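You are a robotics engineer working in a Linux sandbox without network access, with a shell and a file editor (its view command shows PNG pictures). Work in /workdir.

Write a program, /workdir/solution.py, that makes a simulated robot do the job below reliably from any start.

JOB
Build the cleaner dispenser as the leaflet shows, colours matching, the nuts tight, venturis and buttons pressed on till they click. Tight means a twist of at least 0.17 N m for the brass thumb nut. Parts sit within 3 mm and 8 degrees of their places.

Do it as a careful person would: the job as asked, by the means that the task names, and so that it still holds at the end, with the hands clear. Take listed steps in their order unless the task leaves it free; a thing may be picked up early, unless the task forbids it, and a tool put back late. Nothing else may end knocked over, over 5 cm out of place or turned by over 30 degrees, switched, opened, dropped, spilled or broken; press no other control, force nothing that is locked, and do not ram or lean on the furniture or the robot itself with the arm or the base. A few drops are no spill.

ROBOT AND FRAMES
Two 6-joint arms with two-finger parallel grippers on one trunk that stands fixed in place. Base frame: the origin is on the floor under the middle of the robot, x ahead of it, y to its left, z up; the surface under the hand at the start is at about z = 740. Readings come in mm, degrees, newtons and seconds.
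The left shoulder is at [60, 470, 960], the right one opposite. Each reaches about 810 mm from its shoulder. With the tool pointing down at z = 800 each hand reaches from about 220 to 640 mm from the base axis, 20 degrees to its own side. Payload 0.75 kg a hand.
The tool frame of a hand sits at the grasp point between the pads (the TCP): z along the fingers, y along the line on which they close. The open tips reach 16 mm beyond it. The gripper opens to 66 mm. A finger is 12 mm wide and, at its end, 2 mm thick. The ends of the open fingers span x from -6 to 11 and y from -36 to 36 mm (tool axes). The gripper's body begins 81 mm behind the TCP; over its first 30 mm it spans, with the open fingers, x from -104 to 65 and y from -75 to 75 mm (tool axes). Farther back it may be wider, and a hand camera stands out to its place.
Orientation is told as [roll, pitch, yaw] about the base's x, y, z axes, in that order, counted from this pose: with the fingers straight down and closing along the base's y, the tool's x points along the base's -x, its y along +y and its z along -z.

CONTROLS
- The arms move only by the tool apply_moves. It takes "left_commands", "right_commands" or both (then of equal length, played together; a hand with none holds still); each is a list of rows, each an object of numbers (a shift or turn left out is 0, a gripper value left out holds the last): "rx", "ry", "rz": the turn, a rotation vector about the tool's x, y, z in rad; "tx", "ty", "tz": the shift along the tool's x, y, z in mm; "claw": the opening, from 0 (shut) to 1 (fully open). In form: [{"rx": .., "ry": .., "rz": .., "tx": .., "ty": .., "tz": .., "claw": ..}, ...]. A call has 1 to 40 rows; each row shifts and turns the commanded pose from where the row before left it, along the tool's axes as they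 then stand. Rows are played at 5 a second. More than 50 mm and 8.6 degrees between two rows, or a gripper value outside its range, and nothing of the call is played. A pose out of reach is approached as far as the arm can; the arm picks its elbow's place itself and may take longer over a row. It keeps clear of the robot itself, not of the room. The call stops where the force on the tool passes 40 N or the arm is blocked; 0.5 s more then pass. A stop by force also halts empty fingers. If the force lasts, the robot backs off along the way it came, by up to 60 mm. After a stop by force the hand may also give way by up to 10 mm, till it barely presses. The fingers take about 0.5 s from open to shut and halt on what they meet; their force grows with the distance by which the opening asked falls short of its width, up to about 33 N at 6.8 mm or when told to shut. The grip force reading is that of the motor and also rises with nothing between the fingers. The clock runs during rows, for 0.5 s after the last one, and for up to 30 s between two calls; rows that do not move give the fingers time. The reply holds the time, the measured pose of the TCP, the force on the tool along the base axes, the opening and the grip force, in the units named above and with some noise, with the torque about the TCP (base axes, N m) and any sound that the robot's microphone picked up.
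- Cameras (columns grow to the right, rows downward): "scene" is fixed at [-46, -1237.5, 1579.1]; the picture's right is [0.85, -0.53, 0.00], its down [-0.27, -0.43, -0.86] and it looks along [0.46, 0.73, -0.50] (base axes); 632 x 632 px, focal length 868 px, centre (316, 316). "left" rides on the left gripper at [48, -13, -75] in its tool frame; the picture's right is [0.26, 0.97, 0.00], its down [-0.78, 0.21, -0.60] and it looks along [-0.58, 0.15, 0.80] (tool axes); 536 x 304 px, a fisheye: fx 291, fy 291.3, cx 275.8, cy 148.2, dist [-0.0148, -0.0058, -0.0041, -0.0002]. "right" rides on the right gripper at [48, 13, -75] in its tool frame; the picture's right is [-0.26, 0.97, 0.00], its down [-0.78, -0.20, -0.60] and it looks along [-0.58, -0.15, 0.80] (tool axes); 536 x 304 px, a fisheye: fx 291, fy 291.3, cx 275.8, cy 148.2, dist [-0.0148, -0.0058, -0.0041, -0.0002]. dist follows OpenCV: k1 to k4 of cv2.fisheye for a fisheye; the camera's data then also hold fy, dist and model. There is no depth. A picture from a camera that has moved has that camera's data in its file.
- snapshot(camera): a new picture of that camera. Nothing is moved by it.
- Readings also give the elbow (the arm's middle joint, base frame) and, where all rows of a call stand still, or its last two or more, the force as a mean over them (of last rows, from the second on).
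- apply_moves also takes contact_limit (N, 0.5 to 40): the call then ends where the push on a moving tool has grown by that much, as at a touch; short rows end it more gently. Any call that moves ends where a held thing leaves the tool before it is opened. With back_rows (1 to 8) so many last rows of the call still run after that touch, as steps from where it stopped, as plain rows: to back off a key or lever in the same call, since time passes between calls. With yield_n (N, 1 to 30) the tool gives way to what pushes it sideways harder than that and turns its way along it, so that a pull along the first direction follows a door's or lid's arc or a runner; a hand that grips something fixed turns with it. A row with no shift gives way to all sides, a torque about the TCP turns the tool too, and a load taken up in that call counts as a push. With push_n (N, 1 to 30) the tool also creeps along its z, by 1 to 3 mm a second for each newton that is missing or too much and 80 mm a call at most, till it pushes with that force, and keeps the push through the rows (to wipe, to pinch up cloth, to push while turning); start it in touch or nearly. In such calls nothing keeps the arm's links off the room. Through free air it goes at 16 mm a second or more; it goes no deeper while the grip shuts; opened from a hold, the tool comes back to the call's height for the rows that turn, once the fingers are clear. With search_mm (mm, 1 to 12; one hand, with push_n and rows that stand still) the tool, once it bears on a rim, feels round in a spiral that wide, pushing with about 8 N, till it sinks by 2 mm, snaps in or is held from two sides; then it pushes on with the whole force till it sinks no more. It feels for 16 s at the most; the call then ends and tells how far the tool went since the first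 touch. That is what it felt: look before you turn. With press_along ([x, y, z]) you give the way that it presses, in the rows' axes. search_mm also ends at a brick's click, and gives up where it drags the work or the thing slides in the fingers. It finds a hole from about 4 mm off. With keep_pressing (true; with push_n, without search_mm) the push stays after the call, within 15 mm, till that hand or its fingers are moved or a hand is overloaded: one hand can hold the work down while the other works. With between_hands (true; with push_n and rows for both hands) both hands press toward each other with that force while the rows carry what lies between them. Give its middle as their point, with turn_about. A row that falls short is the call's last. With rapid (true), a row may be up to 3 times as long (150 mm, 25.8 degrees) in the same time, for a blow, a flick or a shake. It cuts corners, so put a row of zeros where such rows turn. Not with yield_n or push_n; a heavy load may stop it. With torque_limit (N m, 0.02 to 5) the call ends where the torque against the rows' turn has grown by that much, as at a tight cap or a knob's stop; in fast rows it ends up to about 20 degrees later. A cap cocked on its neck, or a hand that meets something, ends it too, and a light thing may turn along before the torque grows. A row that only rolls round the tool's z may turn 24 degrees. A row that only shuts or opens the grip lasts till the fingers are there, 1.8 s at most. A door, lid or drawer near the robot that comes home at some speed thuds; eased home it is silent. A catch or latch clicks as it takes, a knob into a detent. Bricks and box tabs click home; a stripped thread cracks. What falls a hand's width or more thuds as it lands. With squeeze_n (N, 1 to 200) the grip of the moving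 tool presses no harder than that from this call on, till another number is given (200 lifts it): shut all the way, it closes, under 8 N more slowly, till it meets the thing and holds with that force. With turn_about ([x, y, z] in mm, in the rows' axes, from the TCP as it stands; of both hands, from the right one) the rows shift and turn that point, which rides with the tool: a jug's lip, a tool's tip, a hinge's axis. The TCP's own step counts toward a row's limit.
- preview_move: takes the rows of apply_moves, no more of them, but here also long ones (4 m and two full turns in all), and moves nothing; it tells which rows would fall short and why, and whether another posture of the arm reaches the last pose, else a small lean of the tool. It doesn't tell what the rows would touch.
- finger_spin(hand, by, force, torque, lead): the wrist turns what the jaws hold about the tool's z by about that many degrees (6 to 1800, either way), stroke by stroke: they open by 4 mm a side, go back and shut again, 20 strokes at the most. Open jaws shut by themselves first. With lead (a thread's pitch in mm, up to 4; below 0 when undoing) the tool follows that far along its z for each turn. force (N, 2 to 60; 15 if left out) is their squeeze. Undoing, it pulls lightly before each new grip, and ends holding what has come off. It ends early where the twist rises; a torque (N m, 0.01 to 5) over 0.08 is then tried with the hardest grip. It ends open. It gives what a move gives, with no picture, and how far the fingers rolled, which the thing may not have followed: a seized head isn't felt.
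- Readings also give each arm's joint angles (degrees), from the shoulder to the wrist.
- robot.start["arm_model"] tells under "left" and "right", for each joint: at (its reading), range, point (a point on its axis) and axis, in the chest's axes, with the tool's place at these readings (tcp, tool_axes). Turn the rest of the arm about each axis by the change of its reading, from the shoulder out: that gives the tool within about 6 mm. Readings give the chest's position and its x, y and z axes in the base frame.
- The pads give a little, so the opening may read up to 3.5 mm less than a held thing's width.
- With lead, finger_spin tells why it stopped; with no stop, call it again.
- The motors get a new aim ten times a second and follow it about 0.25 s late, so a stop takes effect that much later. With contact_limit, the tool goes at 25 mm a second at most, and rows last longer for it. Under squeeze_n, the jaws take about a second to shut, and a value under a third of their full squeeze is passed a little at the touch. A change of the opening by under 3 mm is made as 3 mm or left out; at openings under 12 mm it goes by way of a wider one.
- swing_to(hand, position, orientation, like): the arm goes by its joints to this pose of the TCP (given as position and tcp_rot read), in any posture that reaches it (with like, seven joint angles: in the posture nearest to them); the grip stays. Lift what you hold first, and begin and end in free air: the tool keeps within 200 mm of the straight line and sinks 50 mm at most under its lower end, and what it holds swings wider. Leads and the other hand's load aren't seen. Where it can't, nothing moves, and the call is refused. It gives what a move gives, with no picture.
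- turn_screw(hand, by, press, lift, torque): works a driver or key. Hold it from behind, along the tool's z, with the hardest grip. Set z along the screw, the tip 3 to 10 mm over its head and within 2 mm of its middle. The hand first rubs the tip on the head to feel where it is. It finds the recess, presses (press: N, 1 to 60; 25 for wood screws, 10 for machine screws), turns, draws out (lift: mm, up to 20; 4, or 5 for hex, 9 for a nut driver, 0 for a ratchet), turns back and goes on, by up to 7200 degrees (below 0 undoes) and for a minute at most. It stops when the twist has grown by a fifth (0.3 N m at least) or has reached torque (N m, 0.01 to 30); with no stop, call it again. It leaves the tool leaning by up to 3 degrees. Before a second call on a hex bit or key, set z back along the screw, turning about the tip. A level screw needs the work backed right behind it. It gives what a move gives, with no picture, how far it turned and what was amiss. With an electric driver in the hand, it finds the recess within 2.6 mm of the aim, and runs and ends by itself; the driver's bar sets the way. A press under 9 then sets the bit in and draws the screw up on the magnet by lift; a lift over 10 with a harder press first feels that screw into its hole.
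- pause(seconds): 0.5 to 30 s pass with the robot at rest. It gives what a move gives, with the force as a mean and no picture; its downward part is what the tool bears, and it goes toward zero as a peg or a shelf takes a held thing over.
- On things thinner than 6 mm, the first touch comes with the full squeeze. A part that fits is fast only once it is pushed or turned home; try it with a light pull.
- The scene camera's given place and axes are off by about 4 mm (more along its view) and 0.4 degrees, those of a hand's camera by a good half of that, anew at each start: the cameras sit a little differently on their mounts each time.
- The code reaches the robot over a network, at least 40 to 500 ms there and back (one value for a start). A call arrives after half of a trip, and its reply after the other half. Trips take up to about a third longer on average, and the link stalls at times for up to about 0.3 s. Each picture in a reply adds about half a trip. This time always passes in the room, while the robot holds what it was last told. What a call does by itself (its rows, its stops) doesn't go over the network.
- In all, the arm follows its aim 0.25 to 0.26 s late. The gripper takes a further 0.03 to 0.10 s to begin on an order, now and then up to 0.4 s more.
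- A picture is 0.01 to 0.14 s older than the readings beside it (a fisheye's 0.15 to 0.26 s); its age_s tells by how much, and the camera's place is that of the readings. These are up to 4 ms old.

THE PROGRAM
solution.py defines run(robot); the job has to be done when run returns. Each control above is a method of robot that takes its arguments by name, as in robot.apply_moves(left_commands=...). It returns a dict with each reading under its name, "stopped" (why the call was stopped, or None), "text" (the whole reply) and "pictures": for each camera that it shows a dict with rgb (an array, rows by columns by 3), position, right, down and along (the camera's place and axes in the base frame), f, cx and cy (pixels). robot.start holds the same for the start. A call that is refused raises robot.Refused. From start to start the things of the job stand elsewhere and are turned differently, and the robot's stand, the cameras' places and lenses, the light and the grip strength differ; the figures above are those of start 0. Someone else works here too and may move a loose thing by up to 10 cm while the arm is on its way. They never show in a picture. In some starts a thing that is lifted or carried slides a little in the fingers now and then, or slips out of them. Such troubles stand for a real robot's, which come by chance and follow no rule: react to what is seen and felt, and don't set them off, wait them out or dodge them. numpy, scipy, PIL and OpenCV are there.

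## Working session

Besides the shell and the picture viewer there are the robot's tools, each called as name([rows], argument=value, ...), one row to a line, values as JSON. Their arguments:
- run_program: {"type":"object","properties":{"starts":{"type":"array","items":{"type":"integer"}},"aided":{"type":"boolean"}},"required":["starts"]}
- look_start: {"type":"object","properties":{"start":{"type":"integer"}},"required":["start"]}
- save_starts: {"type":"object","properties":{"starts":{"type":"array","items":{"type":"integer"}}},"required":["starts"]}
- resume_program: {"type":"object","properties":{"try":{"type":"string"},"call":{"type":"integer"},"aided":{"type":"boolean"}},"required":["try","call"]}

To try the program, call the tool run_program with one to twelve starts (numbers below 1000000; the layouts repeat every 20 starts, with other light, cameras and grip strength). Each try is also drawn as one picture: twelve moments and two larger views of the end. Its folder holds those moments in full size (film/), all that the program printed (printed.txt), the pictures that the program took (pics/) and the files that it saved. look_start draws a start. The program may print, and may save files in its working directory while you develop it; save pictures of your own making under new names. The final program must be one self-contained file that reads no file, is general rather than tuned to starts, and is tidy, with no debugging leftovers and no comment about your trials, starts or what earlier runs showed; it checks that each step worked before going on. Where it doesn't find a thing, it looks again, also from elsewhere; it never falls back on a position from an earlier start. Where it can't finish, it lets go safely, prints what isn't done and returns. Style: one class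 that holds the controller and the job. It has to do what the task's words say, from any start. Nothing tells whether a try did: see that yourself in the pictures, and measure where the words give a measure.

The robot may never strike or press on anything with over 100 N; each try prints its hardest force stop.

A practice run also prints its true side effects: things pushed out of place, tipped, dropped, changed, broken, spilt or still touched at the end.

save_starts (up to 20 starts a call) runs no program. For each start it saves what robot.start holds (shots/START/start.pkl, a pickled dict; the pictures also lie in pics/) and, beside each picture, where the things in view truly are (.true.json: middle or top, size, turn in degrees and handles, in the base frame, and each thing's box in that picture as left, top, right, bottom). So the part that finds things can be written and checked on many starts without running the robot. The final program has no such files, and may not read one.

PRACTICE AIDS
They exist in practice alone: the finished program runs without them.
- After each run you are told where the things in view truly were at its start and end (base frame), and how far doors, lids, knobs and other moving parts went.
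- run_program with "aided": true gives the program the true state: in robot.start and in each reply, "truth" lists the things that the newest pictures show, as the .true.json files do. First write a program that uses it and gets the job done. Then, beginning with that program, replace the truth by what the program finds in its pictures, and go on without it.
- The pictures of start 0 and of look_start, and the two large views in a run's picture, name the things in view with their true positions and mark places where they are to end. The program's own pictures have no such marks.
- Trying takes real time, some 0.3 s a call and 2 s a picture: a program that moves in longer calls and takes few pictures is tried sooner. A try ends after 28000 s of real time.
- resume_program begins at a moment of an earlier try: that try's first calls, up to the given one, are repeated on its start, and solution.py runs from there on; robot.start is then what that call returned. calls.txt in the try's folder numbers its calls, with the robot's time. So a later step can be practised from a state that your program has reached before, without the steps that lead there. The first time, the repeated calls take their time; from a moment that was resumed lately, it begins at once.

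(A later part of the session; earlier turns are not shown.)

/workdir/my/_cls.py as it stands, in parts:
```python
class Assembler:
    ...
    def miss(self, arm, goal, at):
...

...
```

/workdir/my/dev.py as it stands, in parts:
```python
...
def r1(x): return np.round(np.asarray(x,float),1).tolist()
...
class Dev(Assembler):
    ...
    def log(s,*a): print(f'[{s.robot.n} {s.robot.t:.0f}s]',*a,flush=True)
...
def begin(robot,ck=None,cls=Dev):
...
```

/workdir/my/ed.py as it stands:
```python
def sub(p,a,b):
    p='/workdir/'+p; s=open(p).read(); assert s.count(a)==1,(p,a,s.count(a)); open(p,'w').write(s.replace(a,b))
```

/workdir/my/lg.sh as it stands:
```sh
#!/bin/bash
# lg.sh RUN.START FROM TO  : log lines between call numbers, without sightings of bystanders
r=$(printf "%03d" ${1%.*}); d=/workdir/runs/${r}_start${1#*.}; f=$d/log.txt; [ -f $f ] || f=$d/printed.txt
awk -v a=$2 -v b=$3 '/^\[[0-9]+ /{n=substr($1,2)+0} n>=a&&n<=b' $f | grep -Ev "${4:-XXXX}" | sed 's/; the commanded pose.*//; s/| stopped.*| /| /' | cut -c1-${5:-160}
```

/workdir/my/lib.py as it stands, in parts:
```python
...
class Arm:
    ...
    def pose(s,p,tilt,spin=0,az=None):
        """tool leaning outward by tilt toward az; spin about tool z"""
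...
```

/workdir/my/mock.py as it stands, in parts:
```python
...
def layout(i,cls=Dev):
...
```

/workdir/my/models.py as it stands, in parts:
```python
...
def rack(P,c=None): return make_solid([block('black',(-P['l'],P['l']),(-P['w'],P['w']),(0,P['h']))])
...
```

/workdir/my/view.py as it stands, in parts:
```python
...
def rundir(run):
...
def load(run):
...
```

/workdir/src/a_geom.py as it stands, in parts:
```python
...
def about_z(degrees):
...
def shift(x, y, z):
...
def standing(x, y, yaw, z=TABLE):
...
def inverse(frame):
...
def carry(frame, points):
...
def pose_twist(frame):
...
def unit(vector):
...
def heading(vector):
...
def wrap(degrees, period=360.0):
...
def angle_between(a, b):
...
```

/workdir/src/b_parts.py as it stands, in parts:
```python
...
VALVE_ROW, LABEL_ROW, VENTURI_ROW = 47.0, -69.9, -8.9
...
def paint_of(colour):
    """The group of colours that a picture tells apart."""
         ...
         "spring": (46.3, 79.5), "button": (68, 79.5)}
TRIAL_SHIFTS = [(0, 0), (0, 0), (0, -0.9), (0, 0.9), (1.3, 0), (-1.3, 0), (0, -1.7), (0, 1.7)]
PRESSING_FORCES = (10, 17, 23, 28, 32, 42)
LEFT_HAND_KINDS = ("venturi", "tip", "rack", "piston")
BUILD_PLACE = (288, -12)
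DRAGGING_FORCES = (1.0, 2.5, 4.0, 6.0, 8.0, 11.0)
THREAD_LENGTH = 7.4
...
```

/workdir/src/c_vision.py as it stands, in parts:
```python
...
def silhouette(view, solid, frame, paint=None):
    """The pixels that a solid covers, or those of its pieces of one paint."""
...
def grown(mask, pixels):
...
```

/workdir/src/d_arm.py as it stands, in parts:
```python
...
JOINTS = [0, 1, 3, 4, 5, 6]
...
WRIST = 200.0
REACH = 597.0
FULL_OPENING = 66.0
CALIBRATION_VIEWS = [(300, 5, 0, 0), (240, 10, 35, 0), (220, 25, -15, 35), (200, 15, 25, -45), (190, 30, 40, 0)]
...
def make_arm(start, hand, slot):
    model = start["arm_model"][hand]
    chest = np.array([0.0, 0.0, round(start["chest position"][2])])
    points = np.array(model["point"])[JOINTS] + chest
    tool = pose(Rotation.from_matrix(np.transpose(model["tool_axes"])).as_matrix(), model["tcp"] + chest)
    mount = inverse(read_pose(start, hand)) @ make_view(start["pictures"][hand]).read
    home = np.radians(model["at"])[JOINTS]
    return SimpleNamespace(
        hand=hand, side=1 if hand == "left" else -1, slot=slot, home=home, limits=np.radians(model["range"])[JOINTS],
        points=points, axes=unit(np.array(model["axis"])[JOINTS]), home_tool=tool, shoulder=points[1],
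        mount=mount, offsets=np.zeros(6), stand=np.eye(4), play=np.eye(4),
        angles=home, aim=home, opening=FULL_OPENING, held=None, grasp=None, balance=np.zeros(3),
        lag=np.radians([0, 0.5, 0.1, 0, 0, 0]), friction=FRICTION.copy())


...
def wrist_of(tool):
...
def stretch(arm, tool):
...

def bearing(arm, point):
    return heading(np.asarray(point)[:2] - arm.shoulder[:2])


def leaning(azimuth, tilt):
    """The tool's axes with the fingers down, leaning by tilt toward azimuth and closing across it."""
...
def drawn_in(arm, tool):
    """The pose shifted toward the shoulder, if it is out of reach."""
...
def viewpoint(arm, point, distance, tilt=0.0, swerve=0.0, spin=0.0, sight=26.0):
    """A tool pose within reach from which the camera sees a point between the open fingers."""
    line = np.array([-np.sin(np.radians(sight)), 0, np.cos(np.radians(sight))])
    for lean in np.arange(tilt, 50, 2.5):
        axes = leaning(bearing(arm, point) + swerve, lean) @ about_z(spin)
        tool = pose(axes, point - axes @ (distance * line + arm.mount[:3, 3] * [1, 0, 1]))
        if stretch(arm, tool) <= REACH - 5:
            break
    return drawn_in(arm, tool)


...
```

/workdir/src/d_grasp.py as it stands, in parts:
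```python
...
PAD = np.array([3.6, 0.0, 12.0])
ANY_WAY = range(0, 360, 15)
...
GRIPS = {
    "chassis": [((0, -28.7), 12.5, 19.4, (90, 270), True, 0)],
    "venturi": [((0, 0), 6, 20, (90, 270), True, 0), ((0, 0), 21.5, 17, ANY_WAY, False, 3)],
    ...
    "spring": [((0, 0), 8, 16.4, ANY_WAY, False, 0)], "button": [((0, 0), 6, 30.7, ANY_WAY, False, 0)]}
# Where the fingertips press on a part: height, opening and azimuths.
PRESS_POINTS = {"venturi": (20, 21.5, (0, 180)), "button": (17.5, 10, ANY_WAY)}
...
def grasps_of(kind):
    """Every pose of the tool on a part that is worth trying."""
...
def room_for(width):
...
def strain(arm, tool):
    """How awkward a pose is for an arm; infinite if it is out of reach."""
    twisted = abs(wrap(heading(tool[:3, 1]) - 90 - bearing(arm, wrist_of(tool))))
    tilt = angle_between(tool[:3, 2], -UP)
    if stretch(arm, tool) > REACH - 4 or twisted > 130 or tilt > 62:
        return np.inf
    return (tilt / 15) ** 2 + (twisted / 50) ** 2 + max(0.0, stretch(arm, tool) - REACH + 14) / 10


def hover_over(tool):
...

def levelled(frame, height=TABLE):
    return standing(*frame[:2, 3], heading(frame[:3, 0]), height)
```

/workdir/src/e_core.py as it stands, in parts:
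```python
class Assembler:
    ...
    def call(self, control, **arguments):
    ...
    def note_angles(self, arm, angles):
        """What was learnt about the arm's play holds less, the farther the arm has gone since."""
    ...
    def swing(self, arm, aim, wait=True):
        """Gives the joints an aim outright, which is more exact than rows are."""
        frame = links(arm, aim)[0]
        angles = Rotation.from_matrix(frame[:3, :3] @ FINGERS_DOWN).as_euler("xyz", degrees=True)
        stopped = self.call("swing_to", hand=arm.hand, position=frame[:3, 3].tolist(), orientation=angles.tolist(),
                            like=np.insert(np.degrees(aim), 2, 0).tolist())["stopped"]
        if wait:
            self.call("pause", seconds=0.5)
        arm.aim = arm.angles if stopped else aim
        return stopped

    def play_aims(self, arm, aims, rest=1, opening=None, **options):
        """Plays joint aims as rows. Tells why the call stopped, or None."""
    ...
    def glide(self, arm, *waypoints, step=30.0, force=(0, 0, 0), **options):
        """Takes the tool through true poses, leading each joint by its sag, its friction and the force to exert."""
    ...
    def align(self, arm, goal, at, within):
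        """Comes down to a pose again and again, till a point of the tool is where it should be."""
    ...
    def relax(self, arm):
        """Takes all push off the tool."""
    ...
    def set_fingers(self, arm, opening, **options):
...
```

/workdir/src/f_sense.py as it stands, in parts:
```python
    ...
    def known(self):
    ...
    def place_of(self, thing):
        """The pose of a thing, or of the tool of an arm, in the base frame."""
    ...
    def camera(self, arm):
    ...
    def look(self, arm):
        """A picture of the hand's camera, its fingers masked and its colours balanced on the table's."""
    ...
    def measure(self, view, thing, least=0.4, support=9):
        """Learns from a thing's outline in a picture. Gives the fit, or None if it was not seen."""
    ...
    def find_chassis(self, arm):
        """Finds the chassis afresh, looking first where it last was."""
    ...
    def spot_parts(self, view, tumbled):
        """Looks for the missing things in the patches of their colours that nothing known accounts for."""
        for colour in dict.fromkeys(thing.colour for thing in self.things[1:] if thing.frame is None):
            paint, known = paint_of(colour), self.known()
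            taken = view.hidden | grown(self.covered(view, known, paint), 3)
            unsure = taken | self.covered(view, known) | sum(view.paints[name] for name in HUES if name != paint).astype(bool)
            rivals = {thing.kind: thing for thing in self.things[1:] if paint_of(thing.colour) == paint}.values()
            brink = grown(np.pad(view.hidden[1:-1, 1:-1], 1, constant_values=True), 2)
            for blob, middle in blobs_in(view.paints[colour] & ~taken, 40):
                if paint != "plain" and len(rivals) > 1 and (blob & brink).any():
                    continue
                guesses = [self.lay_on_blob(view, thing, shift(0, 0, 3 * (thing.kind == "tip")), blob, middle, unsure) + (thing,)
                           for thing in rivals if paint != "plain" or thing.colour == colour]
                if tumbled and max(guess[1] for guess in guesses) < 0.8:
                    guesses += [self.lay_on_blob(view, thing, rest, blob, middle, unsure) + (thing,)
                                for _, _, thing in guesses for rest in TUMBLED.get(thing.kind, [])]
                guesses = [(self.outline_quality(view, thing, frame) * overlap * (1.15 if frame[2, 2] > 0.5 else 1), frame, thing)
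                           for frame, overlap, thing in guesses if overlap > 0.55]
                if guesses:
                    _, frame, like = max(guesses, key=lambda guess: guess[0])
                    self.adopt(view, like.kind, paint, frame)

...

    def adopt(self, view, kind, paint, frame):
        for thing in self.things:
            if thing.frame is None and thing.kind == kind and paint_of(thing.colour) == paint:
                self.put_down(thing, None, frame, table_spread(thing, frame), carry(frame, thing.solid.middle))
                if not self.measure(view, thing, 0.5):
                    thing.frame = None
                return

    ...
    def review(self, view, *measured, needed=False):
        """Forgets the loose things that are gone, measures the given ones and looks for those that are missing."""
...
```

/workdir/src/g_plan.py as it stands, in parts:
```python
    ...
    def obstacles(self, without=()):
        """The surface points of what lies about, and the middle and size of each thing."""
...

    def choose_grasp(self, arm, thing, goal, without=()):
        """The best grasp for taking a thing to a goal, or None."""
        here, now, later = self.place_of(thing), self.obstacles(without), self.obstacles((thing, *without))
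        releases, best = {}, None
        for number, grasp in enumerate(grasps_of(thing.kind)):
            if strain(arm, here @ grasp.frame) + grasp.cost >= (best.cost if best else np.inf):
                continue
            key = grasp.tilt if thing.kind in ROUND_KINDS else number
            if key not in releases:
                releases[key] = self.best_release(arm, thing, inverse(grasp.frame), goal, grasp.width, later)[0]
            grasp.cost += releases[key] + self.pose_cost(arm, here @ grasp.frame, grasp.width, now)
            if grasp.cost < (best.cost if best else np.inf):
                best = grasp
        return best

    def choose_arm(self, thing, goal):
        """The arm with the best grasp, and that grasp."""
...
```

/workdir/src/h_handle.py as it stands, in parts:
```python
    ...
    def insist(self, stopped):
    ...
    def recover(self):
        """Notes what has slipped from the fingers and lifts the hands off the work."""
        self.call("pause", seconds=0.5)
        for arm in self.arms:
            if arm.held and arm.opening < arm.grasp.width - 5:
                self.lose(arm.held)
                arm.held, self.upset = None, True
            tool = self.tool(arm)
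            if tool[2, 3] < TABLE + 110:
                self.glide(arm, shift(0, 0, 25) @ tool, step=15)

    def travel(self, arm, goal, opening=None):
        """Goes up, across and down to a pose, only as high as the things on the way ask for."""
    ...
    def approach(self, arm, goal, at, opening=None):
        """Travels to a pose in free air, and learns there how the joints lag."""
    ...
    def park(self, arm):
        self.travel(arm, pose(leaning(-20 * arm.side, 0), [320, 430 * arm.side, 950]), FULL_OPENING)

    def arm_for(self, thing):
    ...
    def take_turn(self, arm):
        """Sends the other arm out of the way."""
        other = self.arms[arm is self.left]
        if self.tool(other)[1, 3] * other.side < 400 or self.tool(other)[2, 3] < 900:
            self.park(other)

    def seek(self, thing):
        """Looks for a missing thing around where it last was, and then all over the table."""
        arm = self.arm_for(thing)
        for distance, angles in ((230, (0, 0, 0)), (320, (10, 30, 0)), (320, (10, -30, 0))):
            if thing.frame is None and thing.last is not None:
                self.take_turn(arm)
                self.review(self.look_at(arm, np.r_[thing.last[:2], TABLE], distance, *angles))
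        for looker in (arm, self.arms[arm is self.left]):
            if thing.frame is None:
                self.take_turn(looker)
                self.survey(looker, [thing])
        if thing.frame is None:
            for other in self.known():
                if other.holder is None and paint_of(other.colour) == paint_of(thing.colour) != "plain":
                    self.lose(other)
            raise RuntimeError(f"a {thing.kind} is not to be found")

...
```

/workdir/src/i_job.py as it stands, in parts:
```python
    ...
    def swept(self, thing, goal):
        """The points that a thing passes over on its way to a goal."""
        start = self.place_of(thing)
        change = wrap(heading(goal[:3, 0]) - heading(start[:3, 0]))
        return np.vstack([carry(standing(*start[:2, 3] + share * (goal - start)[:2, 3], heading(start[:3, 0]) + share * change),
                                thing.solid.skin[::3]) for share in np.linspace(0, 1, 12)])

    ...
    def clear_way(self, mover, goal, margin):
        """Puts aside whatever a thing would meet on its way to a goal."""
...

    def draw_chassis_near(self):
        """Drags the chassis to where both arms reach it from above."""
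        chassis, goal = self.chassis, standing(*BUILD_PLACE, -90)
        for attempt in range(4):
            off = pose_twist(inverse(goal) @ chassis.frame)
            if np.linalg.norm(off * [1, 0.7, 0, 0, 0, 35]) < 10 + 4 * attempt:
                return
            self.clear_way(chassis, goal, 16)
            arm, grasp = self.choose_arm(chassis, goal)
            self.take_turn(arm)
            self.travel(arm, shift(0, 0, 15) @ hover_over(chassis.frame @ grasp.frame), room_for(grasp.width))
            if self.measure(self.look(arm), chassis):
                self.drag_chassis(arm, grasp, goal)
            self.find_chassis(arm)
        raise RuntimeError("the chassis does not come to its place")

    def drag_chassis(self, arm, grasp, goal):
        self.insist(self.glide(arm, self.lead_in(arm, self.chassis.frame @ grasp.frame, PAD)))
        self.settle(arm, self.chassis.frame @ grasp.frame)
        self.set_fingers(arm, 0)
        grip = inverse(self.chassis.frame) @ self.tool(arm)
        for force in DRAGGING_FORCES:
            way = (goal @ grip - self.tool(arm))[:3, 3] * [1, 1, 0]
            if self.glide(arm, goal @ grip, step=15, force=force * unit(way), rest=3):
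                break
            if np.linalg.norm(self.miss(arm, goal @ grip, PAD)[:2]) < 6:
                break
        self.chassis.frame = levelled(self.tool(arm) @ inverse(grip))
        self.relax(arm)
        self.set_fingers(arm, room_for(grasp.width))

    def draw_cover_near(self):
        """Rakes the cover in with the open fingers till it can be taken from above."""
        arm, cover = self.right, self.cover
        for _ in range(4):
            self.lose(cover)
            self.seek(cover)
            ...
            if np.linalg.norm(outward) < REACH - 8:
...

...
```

View /workdir/my/a.png

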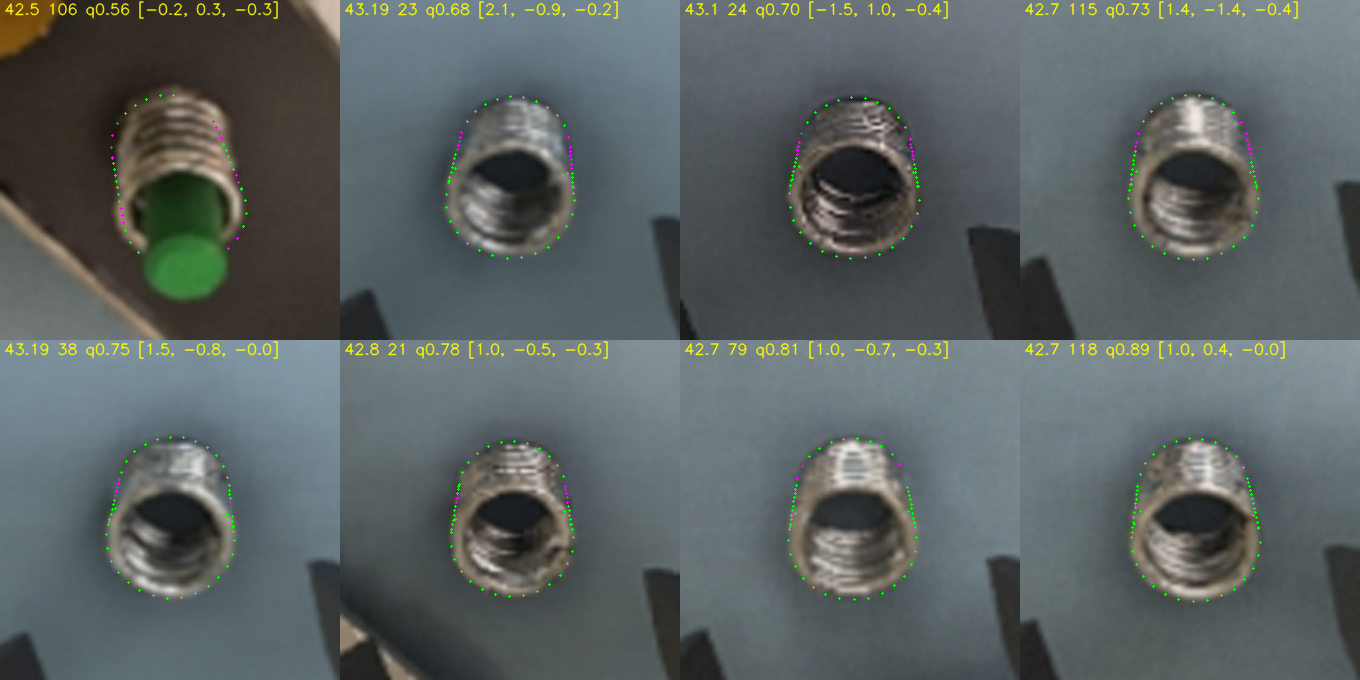

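```bash
cd /workdir; for d in runs/04[12]_*; do f=$d/log.txt; [ -f $f ] || f=$d/printed.txt; echo $d; grep -E "drag|found|left the" $f | cut -c1-75 | head -16 | sed 's/, 740.0//; s/, 0.0\]/]/'; done; sed -n 98,110p runs/043_start0/calls.txt; my/lg.sh 43.0 99 109
```

```text
runs/041_start0
[8 17s]   found [562.1, -93.9, -78.0]
[62 136s] drag right 28 0.0 [566.5, -92.9, -78.5]
[72 158s]   dragged [267.6, -70.5, -77.0]
[74 162s]   found [272.1, -66.1, -72.8]
[76 167s] drag right 0 0.0 [272.3, -66.7, -72.8]
[86 186s]   dragged [323.3, -93.9, -78.7]
[88 190s]   found [323.2, -96.5, -73.8]
[90 195s] drag right 0 0.0 [323.2, -96.8, -73.8]
[100 214s]   dragged [278.6, -63.8, -80.5]
[102 218s]   found [280.8, -70.4, -74.5]
[104 222s] drag right 0 0.0 [281.1, -70.7, -74.5]
[114 241s]   dragged [325.5, -96.0, -79.5]
[116 245s]   found [325.1, -98.9, -75.2]
[118 250s] drag right 0 0.0 [325.2, -99.0, -75.1]
[128 269s]   dragged [276.8, -65.1, -80.3]
[130 273s]   found [278.3, -71.4, -74.6]
runs/041_start1
[8 15s]   found [553.8, -1.5, -82.5]
[98 172s] drag left 36 0.0 [558.2, 1.6, 739.9, -82.1]
[108 192s]   dragged [257.4, -93.9, -85.8]
[110 196s]   found [265.1, -96.2, -91.8]
[113 207s] drag right 0 0.0 [265.3, -95.6, -91.8]
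[121 218s]   dragged [293.0, -79.9, -89.4]
[123 222s]   found [289.4, -82.5, -90.3]
runs/042_start2
[8 16s]   found [529.8, -12.0, -79.1]
[64 130s] drag left 36 0.0 [535.8, -9.3, -80.9]
[73 147s]   dragged [297.1, -78.8, -81.1]
[75 151s]   found [307.0, -86.1, -83.3]
runs/042_start3
[8 18s]   found [556.4, -30.4, -67.7]
[114 277s] drag left 44 0.0 [561.1, -28.8, 739.9, -69.3, 0.1]
[119 289s] apply_moves | stopped in row 13 (left hand): the held thing left
[122 294s]   dragged [381.0, -71.3, -77.8]
[124 299s]   found [489.5, -35.4, -66.7]
[127 311s] drag right 24 0.0 [490.2, -35.7, -66.7]
[132 324s] apply_moves | stopped in row 16 (right hand): the held thing lef
[135 329s]   dragged [298.4, -76.4, -79.2]
[137 333s]   found [344.0, -75.3, -73.8]
[139 338s] drag right 0 0.0 [343.7, -75.7, -73.8]
[149 358s]   dragged [306.1, -84.6, -78.6]
[151 363s]   found [307.8, -83.9, -74.1]
setback: a piston is not to be found
runs/042_start5
[8 16s]   found [565.3, -44.9, -78.0]
[83 158s] drag right 40 0.0 [571.2, -41.7, -76.5]
[92 175s]   dragged [292.8, -79.3, -79.3]
[94 181s]   found [299.3, -72.2, -74.3]
runs/042_start6
[8 16s]   found [556.6, -46.8, -82.7]
[51 111s] drag right 32 0.0 [558.8, -46.2, -84.9]
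[64 136s]   dragged [250.5, -62.0, -79.7]
[66 140s]   found [255.2, -55.9, -75.4]
[68 145s] drag right 0 0.0 [255.9, -56.5, -75.5]
[77 158s]   dragged [297.3, -79.0, -78.6]
[79 162s]   found [298.4, -82.2, -73.9]
setback: a nut is not to be found
setback: a nut is not to be found
setback: a nut is not to be found
setback: a nut is not to be found
setback: a nut is not to be found
Stopped: a nut is not to be found. Not done: brass nut, wire spring, wire s
runs/042_start7
[8 15s]   found [564.6, -94.7, -94.5]
[79 156s] drag right 24 0.0 [566.8, -94.5, -97.3]
[89 175s]   dragged [302.1, -86.1, -97.2]
[91 178s]   found [308.4, -84.7, -91.6]
runs/042_start8
[8 15s]   found [546.0, -31.1, -107.8]
[87 154s] drag right 32 0.0 [556.6, -27.0, -105.4]
[92 164s] apply_moves | stopped in row 14 (right hand): the held thing left
[95 167s]   dragged [371.0, -61.3, -101.1]
[97 171s]   found [443.0, -55.0, -106.0]
[99 176s] drag right 4 0.0 [443.0, -55.1, -105.9]
[111 198s]   dragged [301.8, -75.0, -104.0]
[113 202s]   found [319.1, -59.4, -115.3]
[115 206s] drag right 0 0.0 [318.9, -59.6, -115.2]
[123 217s]   dragged [308.3, -76.7, -100.9]
[125 221s]   found [315.4, -63.9, -114.7]
[127 225s] drag right 0 0.0 [315.4, -63.6, -114.6]
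[135 236s]   dragged [306.8, -77.6, -101.2]
[137 240s]   found [313.5, -65.4, -114.4]
[139 244s] drag right 0 0.0 [313.3, -65.3, -114.4]
[146 254s]   dragged [313.3, -65.3, -114.4]
98 202.8 s apply_moves
99 203.1 s snapshot
100 205.3 s apply_moves
101 206.4 s swing_to
102 207.7 s pause
103 209.6 s apply_moves
104 211.7 s apply_moves
105 212.7 s swing_to
106 214.0 s pause
107 215.8 s apply_moves
108 219.5 s apply_moves
109 219.8 s snapshot
110 223.6 s apply_moves
[99 203s]   see 34 chassis steel (0.77, 309, 3.7) d(tool) [0.9, 0.3, -0.4]
[99 203s] drag right 8 0.0 [563.2, -97.7, 739.9, -78.8, 0.0]
[102 208s]     settle miss [3.2, 0.7, 5.4]
[104 212s] apply_moves | stopped in row 4 (right hand): the held thing left the tool
[107 216s]   dragged [522.2, -79.1, 740.0, -79.8, 0.0]
[109 220s]   see 35 chassis steel (0.82, 329, 0.0) d(tool) [1.1, -0.6, -0.0]
[109 220s]   found [564.0, -98.7, 740.0, -78.6, 0.0]
```

```bash
cd /workdir; cat my/st.py; python3 my/st.py 41 42 | cut -c1-330; grep -h "pick.*nut" runs/04[123]*/log.txt runs/04[12]*/printed.txt | cut -c1-100
```

```text
import sys,re,glob,os
# per part: grasp tilt/width, number of descents (inspections), seconds
for pat in sys.argv[1:]:
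  for d in sorted(glob.glob(f'/workdir/runs/{int(pat):03d}_start*'),key=lambda d:int(d.split('start')[1])):
    f=d+'/log.txt' if os.path.exists(d+'/log.txt') else d+'/printed.txt'
    out=[]; cur=None
    for l in open(f):
        m=re.match(r'\[(\d+) (\d+)s\] STEP install_(\w+?)_',l)
        if m: cur=dict(k=m[3][:3],t=int(m[2]),n=0,g='',sb=0); continue
        if not cur: continue
        m=re.search(r'pick \w+ (\w+).*tilt (\d+) w ([\d.]+)',l)
        if m and m[1][:3]==cur['k']: cur['g']=m[2]+('n' if m[3]=='17' else ''); cur['n']=0; cur['held']=1
        if 'leaving' in l: cur['held']=0
        if cur.get('held') and re.search(r'see \d+ chassis',l): cur['n']+=1
        if l.startswith('setback'): cur['sb']+=1
        m=re.match(r'\[(\d+) (\d+)s\] (CK install|STEP retire)',l)
        if m: out.append(f"{cur['k']}{cur['g']}"+(f"x{cur['n']}" if cur['n']!=1 else '')+'!'*cur['sb']); cur=None
    print(d.split('/')[-1],' '.join(out))
041_start0 ven0x2 ven8n ven24nx2 tip32 tip24 tip28 pis28 pis12 pis28 cov0 nut0 nut4 spr0 spr0x8!!!!!!!!
041_start1 ven0 ven4 ven20n tip20 tip16 tip20x2 pis0 pis12 pis28 cov0 nut0x3 nut12 spr0 spr0x9!!!!!!!!
042_start2 ven0x2 ven16x3 ven24n tip32 tip20 tip24 pis16 pis12 pis28 cov0x2! nut0x2 nut0 spr0 spr0 spr0 but0 but0 but0
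042_start3 ven0 ven8nx9!! ven24nx3 tip16 tip12 tip24 pis20 pisx0!!!!!!!!
042_start5 ven0 ven4x2 ven20n tip24 tip20 tip24 pis4 pis8 pis24 cov0x4!!! nut0 nut0 spr0 spr0 spr0 but0 but0 but0
042_start6 ven0 ven8n ven24n tip28 tip20 tip24x2 pis0 pis8 pis32 cov0x3!! nut0 nut8x3!!!!!!!!
042_start7 ven0 ven12x3 ven24nx7 tip36 tip20 tip28 pis12 pis12 pis36 cov0 nut0 nut0 spr0 spr0 spr0 but0 but0 but0
042_start8 ven0x3 ven4x3 ven16nx37!!!!!!!!
[528 960s] pick right nut brass [619.0, -455.4, 740.0, 0.0, 0.0] tilt 0 w 24.0 cost 1.6
[398 650s] pick right nut brass [597.7, -226.8, 740.0, 0.0, 0.0] tilt 4 w 24.0 cost 1.7
[286 516s] pick right nut brass [590.7, -236.0, 740.0, -0.0, 0.0] tilt 0 w 24.0 cost 1.6
[302 539s] pick right nut brass [595.5, -304.5, 740.0, 0.0, 0.0] tilt 0 w 24.0 cost 1.6
[270 472s] pick right nut brass [596.0, -253.4, 740.0, -0.0, 0.0] tilt 0 w 24.0 cost 1.6
[286 496s] pick right nut brass [596.7, -383.8, 740.0, 0.0, 0.0] tilt 0 w 24.0 cost 1.6
[358 666s] pick right nut brass [583.7, -379.1, 740.0, -0.0, 0.0] tilt 0 w 24.0 cost 1.6
[414 757s] pick right nut brass [595.0, -270.6, 740.0, 0.0, 0.0] tilt 0 w 24.0 cost 1.6
[374 619s] pick right nut brass [593.4, -209.9, 740.0, 0.0, 0.0] tilt 4 w 24.0 cost 1.7
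[390 642s] pick right nut brass [596.7, -273.6, 740.0, -0.0, 0.0] tilt 0 w 24.0 cost 1.6
[315 530s] pick right nut brass [610.2, -252.6, 740.0, -0.0, 0.0] tilt 4 w 24.0 cost 1.8
[331 552s] pick right nut brass [646.1, -343.1, 740.0, -0.0, 0.0] tilt 8 w 24.0 cost 2.2
[297 504s] pick right nut brass [605.6, -263.7, 740.0, 0.0, 0.0] tilt 4 w 24.0 cost 1.8
[353 686s] pick right nut brass [604.7, -371.8, 740.0, 0.0, 0.0] tilt 0 w 24.0 cost 1.6
[412 663s] pick right nut brass [580.5, -286.1, 740.0, -0.0, 0.0] tilt 0 w 24.0 cost 1.6
[428 684s] pick right nut brass [581.7, -338.7, 740.0, 0.0, 0.0] tilt 0 w 24.0 cost 1.6
[631 1162s] pick right nut brass [622.4, -451.2, 740.0, -0.0, 0.0] tilt 0 w 24.0 cost 1.6
[683 1252s] pick right nut brass [543.3, -493.7, 740.0, -0.0, 0.0] tilt 0 w 24.0 cost 0.8
[809 1525s] pick right nut brass [634.9, -312.4, 740.0, -0.0, 0.0] tilt 4 w 24.0 cost 1.3
[404 637s] pick right nut brass [597.0, -227.0, 740.0, 0.0, 0.0] tilt 4 w 24.0 cost 1.7
[471 735s] pick right nut brass [545.1, -179.1, 740.0, 0.3, 0.0] tilt 0 w 24.0 cost 0.8
[614 995s] pick right nut brass [618.0, -171.3, 740.0, 0.0, 0.0] tilt 12 w 24.0 cost 3.0
[433 674s] pick right nut brass [594.2, -287.9, 740.0, -0.0, 0.0] tilt 0 w 24.0 cost 1.6
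[449 697s] pick right nut brass [601.9, -374.9, 740.0, 0.0, 0.0] tilt 0 w 24.0 cost 1.6
[551 840s] pick right nut brass [529.7, -481.1, 740.0, -15.3, 0.0] tilt 0 w 24.0 cost 0.8
[693 1116s] pick right nut brass [545.0, -255.6, 740.0, 15.1, 0.0] tilt 0 w 24.0 cost 0.8
[375 607s] pick right nut brass [602.6, -345.6, 740.0, 0.0, 0.0] tilt 0 w 24.0 cost 1.6
[493 762s] pick right nut brass [514.4, -448.0, 740.0, -14.7, 0.0] tilt 0 w 24.0 cost 0.8
[625 1018s] pick right nut brass [587.3, -236.0, 740.0, -0.0, 0.0] tilt 0 w 24.0 cost 0.9
[384 613s] pick right nut brass [597.8, -365.0, 740.0, 0.0, 0.0] tilt 0 w 24.0 cost 1.6
[474 731s] pick right nut brass [544.5, -433.3, 740.0, -14.8, 0.0] tilt 0 w 24.0 cost 0.8
[606 983s] pick right nut brass [686.7, -183.9, 740.0, -0.0, 0.0] tilt 32 w 24.0 cost 9.9
[668 1058s] pick right nut brass [375.0, -175.4, 793.5, 16.3, 0.0] tilt 0 w 24.0 cost 0.3
[673 1064s] pick right nut brass [373.7, -177.2, 802.3, 15.3, 17.3] tilt 8 w 24.0 cost 0.7
[458 684s] pick right nut brass [599.3, -392.6, 740.0, 0.0, 0.0] tilt 0 w 24.0 cost 1.6
[541 804s] pick right nut brass [544.5, -388.6, 740.0, 0.1, 0.0] tilt 0 w 24.0 cost 0.8
[667 1049s] pick right nut brass [516.0, -275.0, 740.0, 0.0, 0.0] tilt 0 w 24.0 cost 0.8
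```

```bash
cd /workdir; python3 - <<'E'
import re,glob,collections,numpy as np
G=collections.defaultdict(list);L=collections.defaultdict(list)
for d in sorted(glob.glob('/workdir/runs/04[12]_*')):
    f=(glob.glob(d+'/log.txt') or glob.glob(d+'/printed.txt'))[0]; lines=open(f).read().split('\n'); kind=None; seq=[]
    for l in lines:
        m=re.search(r'STEP install_(\w+?)_',l)
        if m: kind=m[1]
        m=re.search(r'settle miss.*rel (\[.*\])',l)
        if m: seq.append(eval(m[1]))
        m=re.search(r'leaving (\[.*\])',l)
        if m: G[kind].append(seq[-1][2])
        m=re.search(r'  left (\w+) \w+ (\[.*\])',l)
        if m: L[kind].append(eval(m[2]))
for k in G: print(k,np.sort(G[k])); print('    left mean',np.mean(L[k],0).round(1),'max',np.abs(L[k]).max(0))
E
cd my; python3 - <<'E'
from mock import *
J=layout(9); a=J.left
print(a.points, np.degrees(a.home), wrist_of(a.home_tool))
E
```

```text
venturi [1.  1.2 1.2 1.3 1.3 1.5 1.6 1.6 1.6 1.6 1.6 1.6 1.7 1.7 1.7 1.7 1.7 1.7
 1.7 1.8 1.9 2.  2.4]
    left mean [ 0.2  0.1  0.2  0.2 -0.1 -0.1] max [0.8 0.7 0.8 0.5 0.6 0.8]
tip [-0.8 -0.2 -0.1 -0.1 -0.1 -0.   0.   0.1  0.2  0.3  0.4  0.4  0.6  0.6
  0.6  0.7  0.8  0.8  0.9  1.2  1.6]
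    left mean [-0.  -0.  -0.1  0.1  0.4  0. ] max [0.4 0.4 0.3 0.6 0.8 0. ]
piston [-0.2 -0.   0.   0.2  0.2  0.3  0.4  0.4  0.4  0.4  0.4  0.5  0.6  0.6
  0.6  0.6  0.7  0.7  0.9]
    left mean [0. 0. 0. 0. 0. 0.] max [0. 0. 0. 0. 0. 0.]
cover [0.7 0.7 0.8 1.  1.  1.2]
    left mean [ 0.  -0.1  0.2  0.1  0.1 -0.1] max [0.3 0.3 0.4 0.2 0.2 0.3]
nut [-1.2 -1.1 -1.1 -1.  -0.8 -0.7 -0.4 -0.3 -0.   0.   0.3  5.3  5.5]
    left mean [ 0.2 -0.2  0.2  0.3  0.1  0. ] max [0.6 0.6 0.3 0.6 0.3 0. ]
spring [-0.6 -0.4 -0.4 -0.4 -0.3 -0.3 -0.1 -0.1  0.2  0.3  0.5]
    left mean [-0.3  0.4  0.   1.2  0.7 -0. ] max [1.2 1.5 0.2 3.6 3.5 0.2]
button [1.2 1.3 1.4 1.4 1.5 1.5 1.6 1.6 1.8]
    left mean [ 0.  -0.3  0.4 -0.6 -0.1  0. ] max [1.  0.8 0.5 0.7 0.3 0. ]
[[  60.   470.   911.9]
 [  60.   470.   960. ]
 [ 181.7  294.6 1179.1]
 [ 295.1  131.1 1199.1]
 [ 351.8   49.4 1209.2]
 [ 350.3   51.4 1104.5]] [55.25 33.03 51.21  0.07 97.14 54.98] [ 351.68   49.37 1209.44]
```

```bash
cd /workdir/my; grep -n "without\|self.rack\|NUT_WIDTH\|\.flat" ../src/*.py | cut -c1-170; python3 - <<'E'
from ed import sub
# joint limit
sub('src/d_arm.py','''REACH = 597.0
''','''REACH, ARM_LENGTH, LOWEST_ELBOW = 597.0, 606.0, 79.0
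''')
sub('src/d_arm.py','''def bearing(arm, point):''','''def within_reach(arm, tool):
    """Whether the wrist is near enough, and high enough for the shoulder's joint."""
    length = stretch(arm, tool)
    if length > REACH - 4:
        return False
    upper_arm = angle_between(wrist_of(tool) - arm.shoulder, UP) - np.degrees(np.arccos(length / ARM_LENGTH))
    return upper_arm < LOWEST_ELBOW + np.degrees(arm.offsets[1])


def bearing(arm, point):''')
sub('src/d_arm.py','''    for lean in np.arange(tilt, 50, 2.5):
        axes = leaning(bearing(arm, point) + swerve, lean) @ about_z(spin)
        tool = pose(axes, point - axes @ (distance * line + arm.mount[:3, 3] * [1, 0, 1]))
        if stretch(arm, tool) <= REACH - 5:
            break
    return drawn_in(arm, tool)''','''    for farther, lean in product((0, 40, 80, 120), np.arange(tilt, 50, 2.5)):
        axes = leaning(bearing(arm, point) + swerve, lean) @ about_z(spin)
        tool = pose(axes, point - axes @ ((distance + farther) * line + arm.mount[:3, 3] * [1, 0, 1]))
        if within_reach(arm, tool):
            break
    return drawn_in(arm, tool)''')
sub('src/d_grasp.py','''if stretch(arm, tool) > REACH - 4 or twisted''','''if not within_reach(arm, tool) or twisted''')
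sub('src/d_grasp.py','''[((0, -28.7), 12.5, 19.4, (90, 270), True, 0)]''','''[((0, VALVE_ROW), 28.5, 38, ANY_WAY, False, 0)]''')
sub('src/d_grasp.py','''def levelled(frame, height=TABLE):
    return standing(*frame[:2, 3], heading(frame[:3, 0]), height)''','''def levelled(frame, height=TABLE):
    return standing(*frame[:2, 3], heading(frame[:3, 0]), height)


def partway(start, goal, share):
    """The pose of a thing that slides over the table, after a share of its way."""
    yaw = heading(start[:3, 0])
    return standing(*start[:2, 3] + share * (goal - start)[:2, 3], yaw + share * wrap(heading(goal[:3, 0]) - yaw))


def suits_fitting(kind, grasp):
    """Whether a part that is held like this can be set in truly and pressed."""
    return grasp.tilt <= MOST_TILT.get(kind, 60) and (grasp.flat or kind != "venturi")''')
sub('src/d_grasp.py','''# Where the fingertips press''','''MOST_TILT = {"venturi": 12, "nut": 16, "spring": 24, "button": 24}
# Where the fingertips press''')
sub('src/i_job.py','''        start = self.place_of(thing)
        change = wrap(heading(goal[:3, 0]) - heading(start[:3, 0]))
        return np.vstack([carry(standing(*start[:2, 3] + share * (goal - start)[:2, 3], heading(start[:3, 0]) + share * change),
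                                thing.solid.skin[::3]) for share in np.linspace(0, 1, 12)])''',
'''        return np.vstack([carry(partway(thing.frame, goal, share), thing.solid.skin[::3]) for share in np.linspace(0, 1, 12)])''')
sub('src/i_job.py','''            for thing in self.things:
                self.seek(thing)
''','''            for thing in self.things:
                if thing is not self.rack:
                    self.seek(thing)
''')
s=open('/workdir/src/i_job.py').read(); a=s.index('    def draw_chassis_near'); b=s.index('    def draw_cover_near')
s=s[:a]+'''    def draw_chassis_near(self):
        """Drags the chassis, stretch by stretch, to where both arms reach it from above."""
        chassis, goal = self.chassis, standing(*BUILD_PLACE, -90)
        for attempt in range(6):
            off = pose_twist(inverse(goal) @ chassis.frame)
            if np.linalg.norm(off * [0.7, 1, 0, 0, 0, 45]) < 6 + 3 * attempt:
                return
            self.clear_way(chassis, goal, 16)
            stop = partway(chassis.frame, goal, 1 / np.ceil(np.linalg.norm(off[:2]) / LONGEST_DRAG))
            arm, grasp = self.choose_arm(chassis, stop)
            self.insist(grasp is None and "no way to take the chassis")
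            self.take_turn(arm)
            self.approach(arm, shift(0, 0, 15) @ hover_over(chassis.frame @ grasp.frame), PAD, room_for(grasp.width))
            if self.measure(self.look(arm), chassis):
                self.drag_chassis(arm, grasp, stop)
            self.find_chassis(arm)
        raise RuntimeError("the chassis does not come to its place")

    def drag_chassis(self, arm, grasp, goal):
        self.align(arm, self.chassis.frame @ grasp.frame @ shift(-4, 0, 0), PAD, 2.5)
        self.set_fingers(arm, 0)
        grip = inverse(self.chassis.frame) @ self.tool(arm)
        for force in DRAGGING_FORCES:
            way = (goal @ grip - self.tool(arm))[:3, 3] * [1, 1, 0]
            if self.glide(arm, goal @ grip, step=15, force=force * unit(way), rest=3):
                break
            if np.linalg.norm(self.miss(arm, goal @ grip, PAD)[:2]) < 6:
                break
        self.chassis.frame = levelled(self.tool(arm) @ inverse(grip))
        self.relax(arm)
        self.set_fingers(arm, room_for(grasp.width))

'''+s[b:]
open('/workdir/src/i_job.py','w').write(s)
sub('src/b_parts.py','''BUILD_PLACE = (288, -12)
''','''BUILD_PLACE, LONGEST_DRAG = (288, -12), 160.0
''')
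sub('src/b_parts.py','''TRIAL_SHIFTS = [(0, 0), (0, 0), (0, -0.9), (0, 0.9), (1.3, 0), (-1.3, 0), (0, -1.7), (0, 1.7)]''',
'''TRIAL_SHIFTS = [(0, 0), (0, 0), (0, -1.2), (0, 1.2), (1.3, 0), (-1.3, 0)]''')
# swing fallback
sub('src/e_core.py','''        stopped = self.call("swing_to", hand=arm.hand, position=frame[:3, 3].tolist(), orientation=angles.tolist(),
                            like=np.insert(np.degrees(aim), 2, 0).tolist())["stopped"]
''','''        try:
            stopped = self.call("swing_to", hand=arm.hand, position=frame[:3, 3].tolist(), orientation=angles.tolist(),
                                like=np.insert(np.degrees(aim), 2, 0).tolist())["stopped"]
        except RuntimeError:
            return self.play_aims(arm, [aim], rest=3)
''')
# parking, seeking
sub('src/h_handle.py','''        self.travel(arm, pose(leaning(-20 * arm.side, 0), [320, 430 * arm.side, 950]), FULL_OPENING)''',
'''        self.travel(arm, arm.parked, FULL_OPENING)''')
sub('src/d_arm.py','''        mount=mount, offsets''','''        parked=pose(leaning(-20 * side, 0), [320, 430 * side, 950]), mount=mount, offsets''')
sub('src/d_arm.py','''    home = np.radians(model["at"])[JOINTS]
''','''    home, side = np.radians(model["at"])[JOINTS], 1 if hand == "left" else -1
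''')
sub('src/d_arm.py','''side=1 if hand == "left" else -1, slot=slot, home=home, limits=np.radians(model["range"])[JOINTS],
        points=points,''','''side=side, slot=slot, home=home, points=points,''')
sub('src/h_handle.py','''        if self.tool(other)[1, 3] * other.side < 400 or self.tool(other)[2, 3] < 900:''',
'''        if np.linalg.norm(self.miss(other, other.parked, PAD)) > 40:''')
sub('src/h_handle.py','''        arm = self.arm_for(thing)
        for distance''','''        arm = self.arm_for(thing) if thing.last is None else self.arms[bool(thing.last[1] < 0)]
        for distance''')
sub('src/h_handle.py','''            if arm.held and arm.opening < arm.grasp.width - 5:''','''            if arm.held and arm.opening < 3:''')
# rack only with a tip in it
sub('src/f_sense.py','''        for colour in dict.fromkeys(thing.colour for thing in self.things[1:] if thing.frame is None):''',
'''        missing = dict.fromkeys(thing.colour for thing in self.things[1:] if thing.frame is None)
        for colour in sorted(missing, key=lambda colour: paint_of(colour) == "plain"):''')
sub('src/f_sense.py','''    def adopt(self, view, kind, paint, frame):
''','''    def adopt(self, view, kind, paint, frame):
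        """Takes what was seen for a missing thing of its kind; the rack is known by the tips in it."""
        tips = [self.place_of(thing)[:3, 3] for thing in self.known() if thing.kind == "tip"]
        if kind == "rack" and not any(np.linalg.norm(tip - frame[:3, 3]) < 50 for tip in tips):
            return
''')
s=open('/workdir/src/g_plan.py').read()
s=s.replace('''    def choose_grasp(self, arm, thing, goal, without=()):
        """The best grasp for taking a thing to a goal, or None."""
        here, now, later = self.place_of(thing), self.obstacles(without), self.obstacles((thing, *without))''',
'''    def choose_grasp(self, arm, thing, goal, fitting=False):
        """The best grasp for taking a thing to a goal, or None."""
        here, now, later = self.place_of(thing), self.obstacles(), self.obstacles([thing])''')
s=s.replace('''        for number, grasp in enumerate(grasps_of(thing.kind)):
''','''        for number, grasp in enumerate(grasps_of(thing.kind)):
            if fitting and not suits_fitting(thing.kind, grasp):
                continue
''')
open('/workdir/src/g_plan.py','w').write(s)
E
cat > t54.py <<'E'
from rep import *
import re
for run in sys.argv[1:]:
    D=load(run); L=open(rundir(run)+'/log.txt').read(); end=int(re.search(r'CK get_ready pic (\d+)',L)[1])
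    J=begin(SimpleNamespace(start=D['start'],Refused=Exception),(run,'get_ready')); old={id(t):t.frame for t in J.things}; J.verbose=0
    first=[int(x) for x in re.findall(r'surveyed to pic (\d+)',L)]
    for t in J.things[1:]: t.frame=None
    cal=[int(x) for x in re.findall(r'see (\d+) chassis',L)]; t0=time.time(); n=0
    for k in range(end):
        if k in cal: continue
        p=D['pics'][k]; arm=J.left if p['cam']=='left' else J.right
        J.note_angles(arm,p['angles']); arm.opening=p['opening']; J.call=lambda c,**kw:{'pictures':{arm.hand:p}}; J._p=p
        J.review(J.look(arm),*[t for t in J.known() if t.holder is None]); n+=1
    bad=[(t.kind,t.colour,None if t.frame is None else r1(t.frame[:2,3])) for t in J.things if t.frame is None or min(np.linalg.norm(t.frame[:2,3]-old[id(o)][:2,3]) for o in J.things if o.kind==t.kind and old[id(o)] is not None)>5]
    print(run,n,'pics',round(time.time()-t0),'s',bad,flush=True)
E
sed -i "s/if 'rgb' in p: pass//" rep.py; python3 t54.py 43.0 43.1 43.4 43.8 43.11 43.12 43.13 43.15 43.17 43.18 43.19
```

```text
../src/b_parts.py:136:NUT_WIDTH = 24.0
../src/c_vision.py:90:    for index in np.flatnonzero(solid.drawn):
../src/c_vision.py:131:        near = np.flatnonzero(middle @ middle - np.maximum(lines @ middle, 0) ** 2 < solid.extent ** 2)
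../src/d_grasp.py:10:    "cover": [((0, 0), 2.5, 52, (0, 180), True, 0)], "nut": [((0, 0), 4, NUT_WIDTH, ANY_WAY, False, 0)],
../src/e_core.py:9:        self.chassis, self.rack, self.cover = self.things[:3]
../src/g_plan.py:3:    def obstacles(self, without=()):
../src/g_plan.py:5:        things = [thing for thing in self.known() if not hasattr(thing.holder, "hand") and not any(thing is other for other in without)]
../src/g_plan.py:33:    def choose_grasp(self, arm, thing, goal, without=()):
../src/g_plan.py:35:        here, now, later = self.place_of(thing), self.obstacles(without), self.obstacles((thing, *without))
../src/g_plan.py:63:        usable = np.flatnonzero((room > 18) & (away > 300) & (away < REACH - 20))
../src/h_handle.py:98:        across = frame[:3, :3] @ grasp.frame[:3, 1] if grasp.flat else unit([0, 1, 0] - frame[1, 2] * frame[:3, 2])
../src/h_handle.py:101:        spin = 2.5 if thing.kind not in ROUND_KINDS and not grasp.flat else 0.4
../src/k_nut.py:23:        if abs(arm.opening - NUT_WIDTH) > 2:
../src/k_nut.py:33:        self.set_fingers(arm, room_for(NUT_WIDTH))
../src/k_nut.py:42:        self.approach(arm, self.around_nut(arm, nut, 0, 25), PAD, room_for(NUT_WIDTH))
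43.0 15 pics 6 s [('tip', 'purple', None)]
43.1 9 pics 3 s []
43.4 11 pics 4 s [('rack', 'black', None), ('cover', 'black', [705.2, -402.6]), ('tip', 'yellow', None), ('tip', 'purple', None), ('tip', 'orange', None)]
43.8 9 pics 3 s []
43.11 12 pics 4 s [('rack', 'black', [670.2, 289.5])]
43.12 7 pics 3 s [('rack', 'black', None), ('tip', 'yellow', None), ('tip', 'purple', None), ('tip', 'orange', None)]
43.13 7 pics 3 s [('tip', 'yellow', None), ('tip', 'orange', None)]
43.15 7 pics 3 s [('tip', 'yellow', None)]
43.17 6 pics 2 s [('rack', 'black', None), ('tip', 'yellow', None), ('tip', 'purple', None), ('tip', 'orange', None)]
43.18 8 pics 3 s [('rack', 'black', None), ('tip', 'yellow', None), ('tip', 'purple', None), ('tip', 'orange', None)]
43.19 9 pics 4 s [('rack', 'black', None), ('tip', 'yellow', None), ('tip', 'purple', None), ('tip', 'orange', None), ('spring', 'wire', [520.9, 275.4])]
```

```bash
cd /workdir/my; python3 - <<'E'
from ed import sub
sub('src/f_sense.py','''        missing = dict.fromkeys(thing.colour for thing in self.things[1:] if thing.frame is None)
        for colour in sorted(missing, key=lambda colour: paint_of(colour) == "plain"):''',
'''        for colour in dict.fromkeys(thing.colour for thing in self.things[1:] if thing.frame is None):''')
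sub('src/f_sense.py','''        tips = [self.place_of(thing)[:3, 3] for thing in self.known() if thing.kind == "tip"]
        if kind == "rack" and not any(np.linalg.norm(tip - frame[:3, 3]) < 50 for tip in tips):
            return
''','''        if kind == "rack":
            around = grown(silhouette(view, self.rack.solid, inverse(self.camera(view.arm)) @ frame), 4)
            if not any((view.paints[tip] & around).sum() > 20 for _, _, tip in CHANNELS):
                return
''')
s=open('t54.py').read().replace("J.review(J.look","J._k=k; J.review(J.look").replace("    for t in J.things[1:]: t.frame=None","""    for t in J.things[1:]: t.frame=None
    def adopt(view,kind,paint,frame,J=J):
        b=len(J.known()); Dev.adopt(J,view,kind,paint,frame)
        if len(J.known())>b and min(np.linalg.norm(frame[:2,3]-old[id(o)][:2,3]) for o in J.things if o.kind==kind and old[id(o)] is not None)>15: print('   phantom',J._k,kind,r1(frame[:2,3]))
    J.adopt=adopt""")
open('t54.py','w').write(s)
E
python3 t54.py 43.0 43.1 43.4 43.8 43.11 43.12 43.13 43.15 43.17 43.18 43.19 42.2 42.3 42.5 42.7 42.8
```

```text
   phantom 8 tip [680.5, 235.2]
43.0 15 pics 6 s [('tip', 'purple', None)]
   phantom 15 cover [694.2, -331.3]
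43.1 9 pics 4 s []
   phantom 8 tip [698.2, 335.5]
43.4 11 pics 4 s [('cover', 'black', [705.2, -402.6]), ('tip', 'purple', None)]
43.8 9 pics 4 s []
   phantom 7 rack [670.1, 290.3]
43.11 12 pics 4 s [('rack', 'black', [669.9, 289.8])]
43.12 7 pics 3 s []
43.13 7 pics 3 s []
43.15 7 pics 3 s [('piston', 'red', None)]
43.17 6 pics 2 s []
43.18 8 pics 3 s []
   phantom 7 tip [675.1, 271.6]
   phantom 7 spring [516.0, 273.2]
43.19 9 pics 3 s [('tip', 'purple', None), ('spring', 'wire', [521.2, 275.5])]Traceback (most recent call last):
  File "/workdir/my/t54.py", line 4, in <module>
    D=load(run); L=open(rundir(run)+'/log.txt').read(); end=int(re.search(r'CK get_ready pic (\d+)',L)[1])
                   ~~~~^^^^^^^^^^^^^^^^^^^^^^^^
FileNotFoundError: [Errno 2] No such file or directory: '/workdir/runs/042_start2/log.txt'
```

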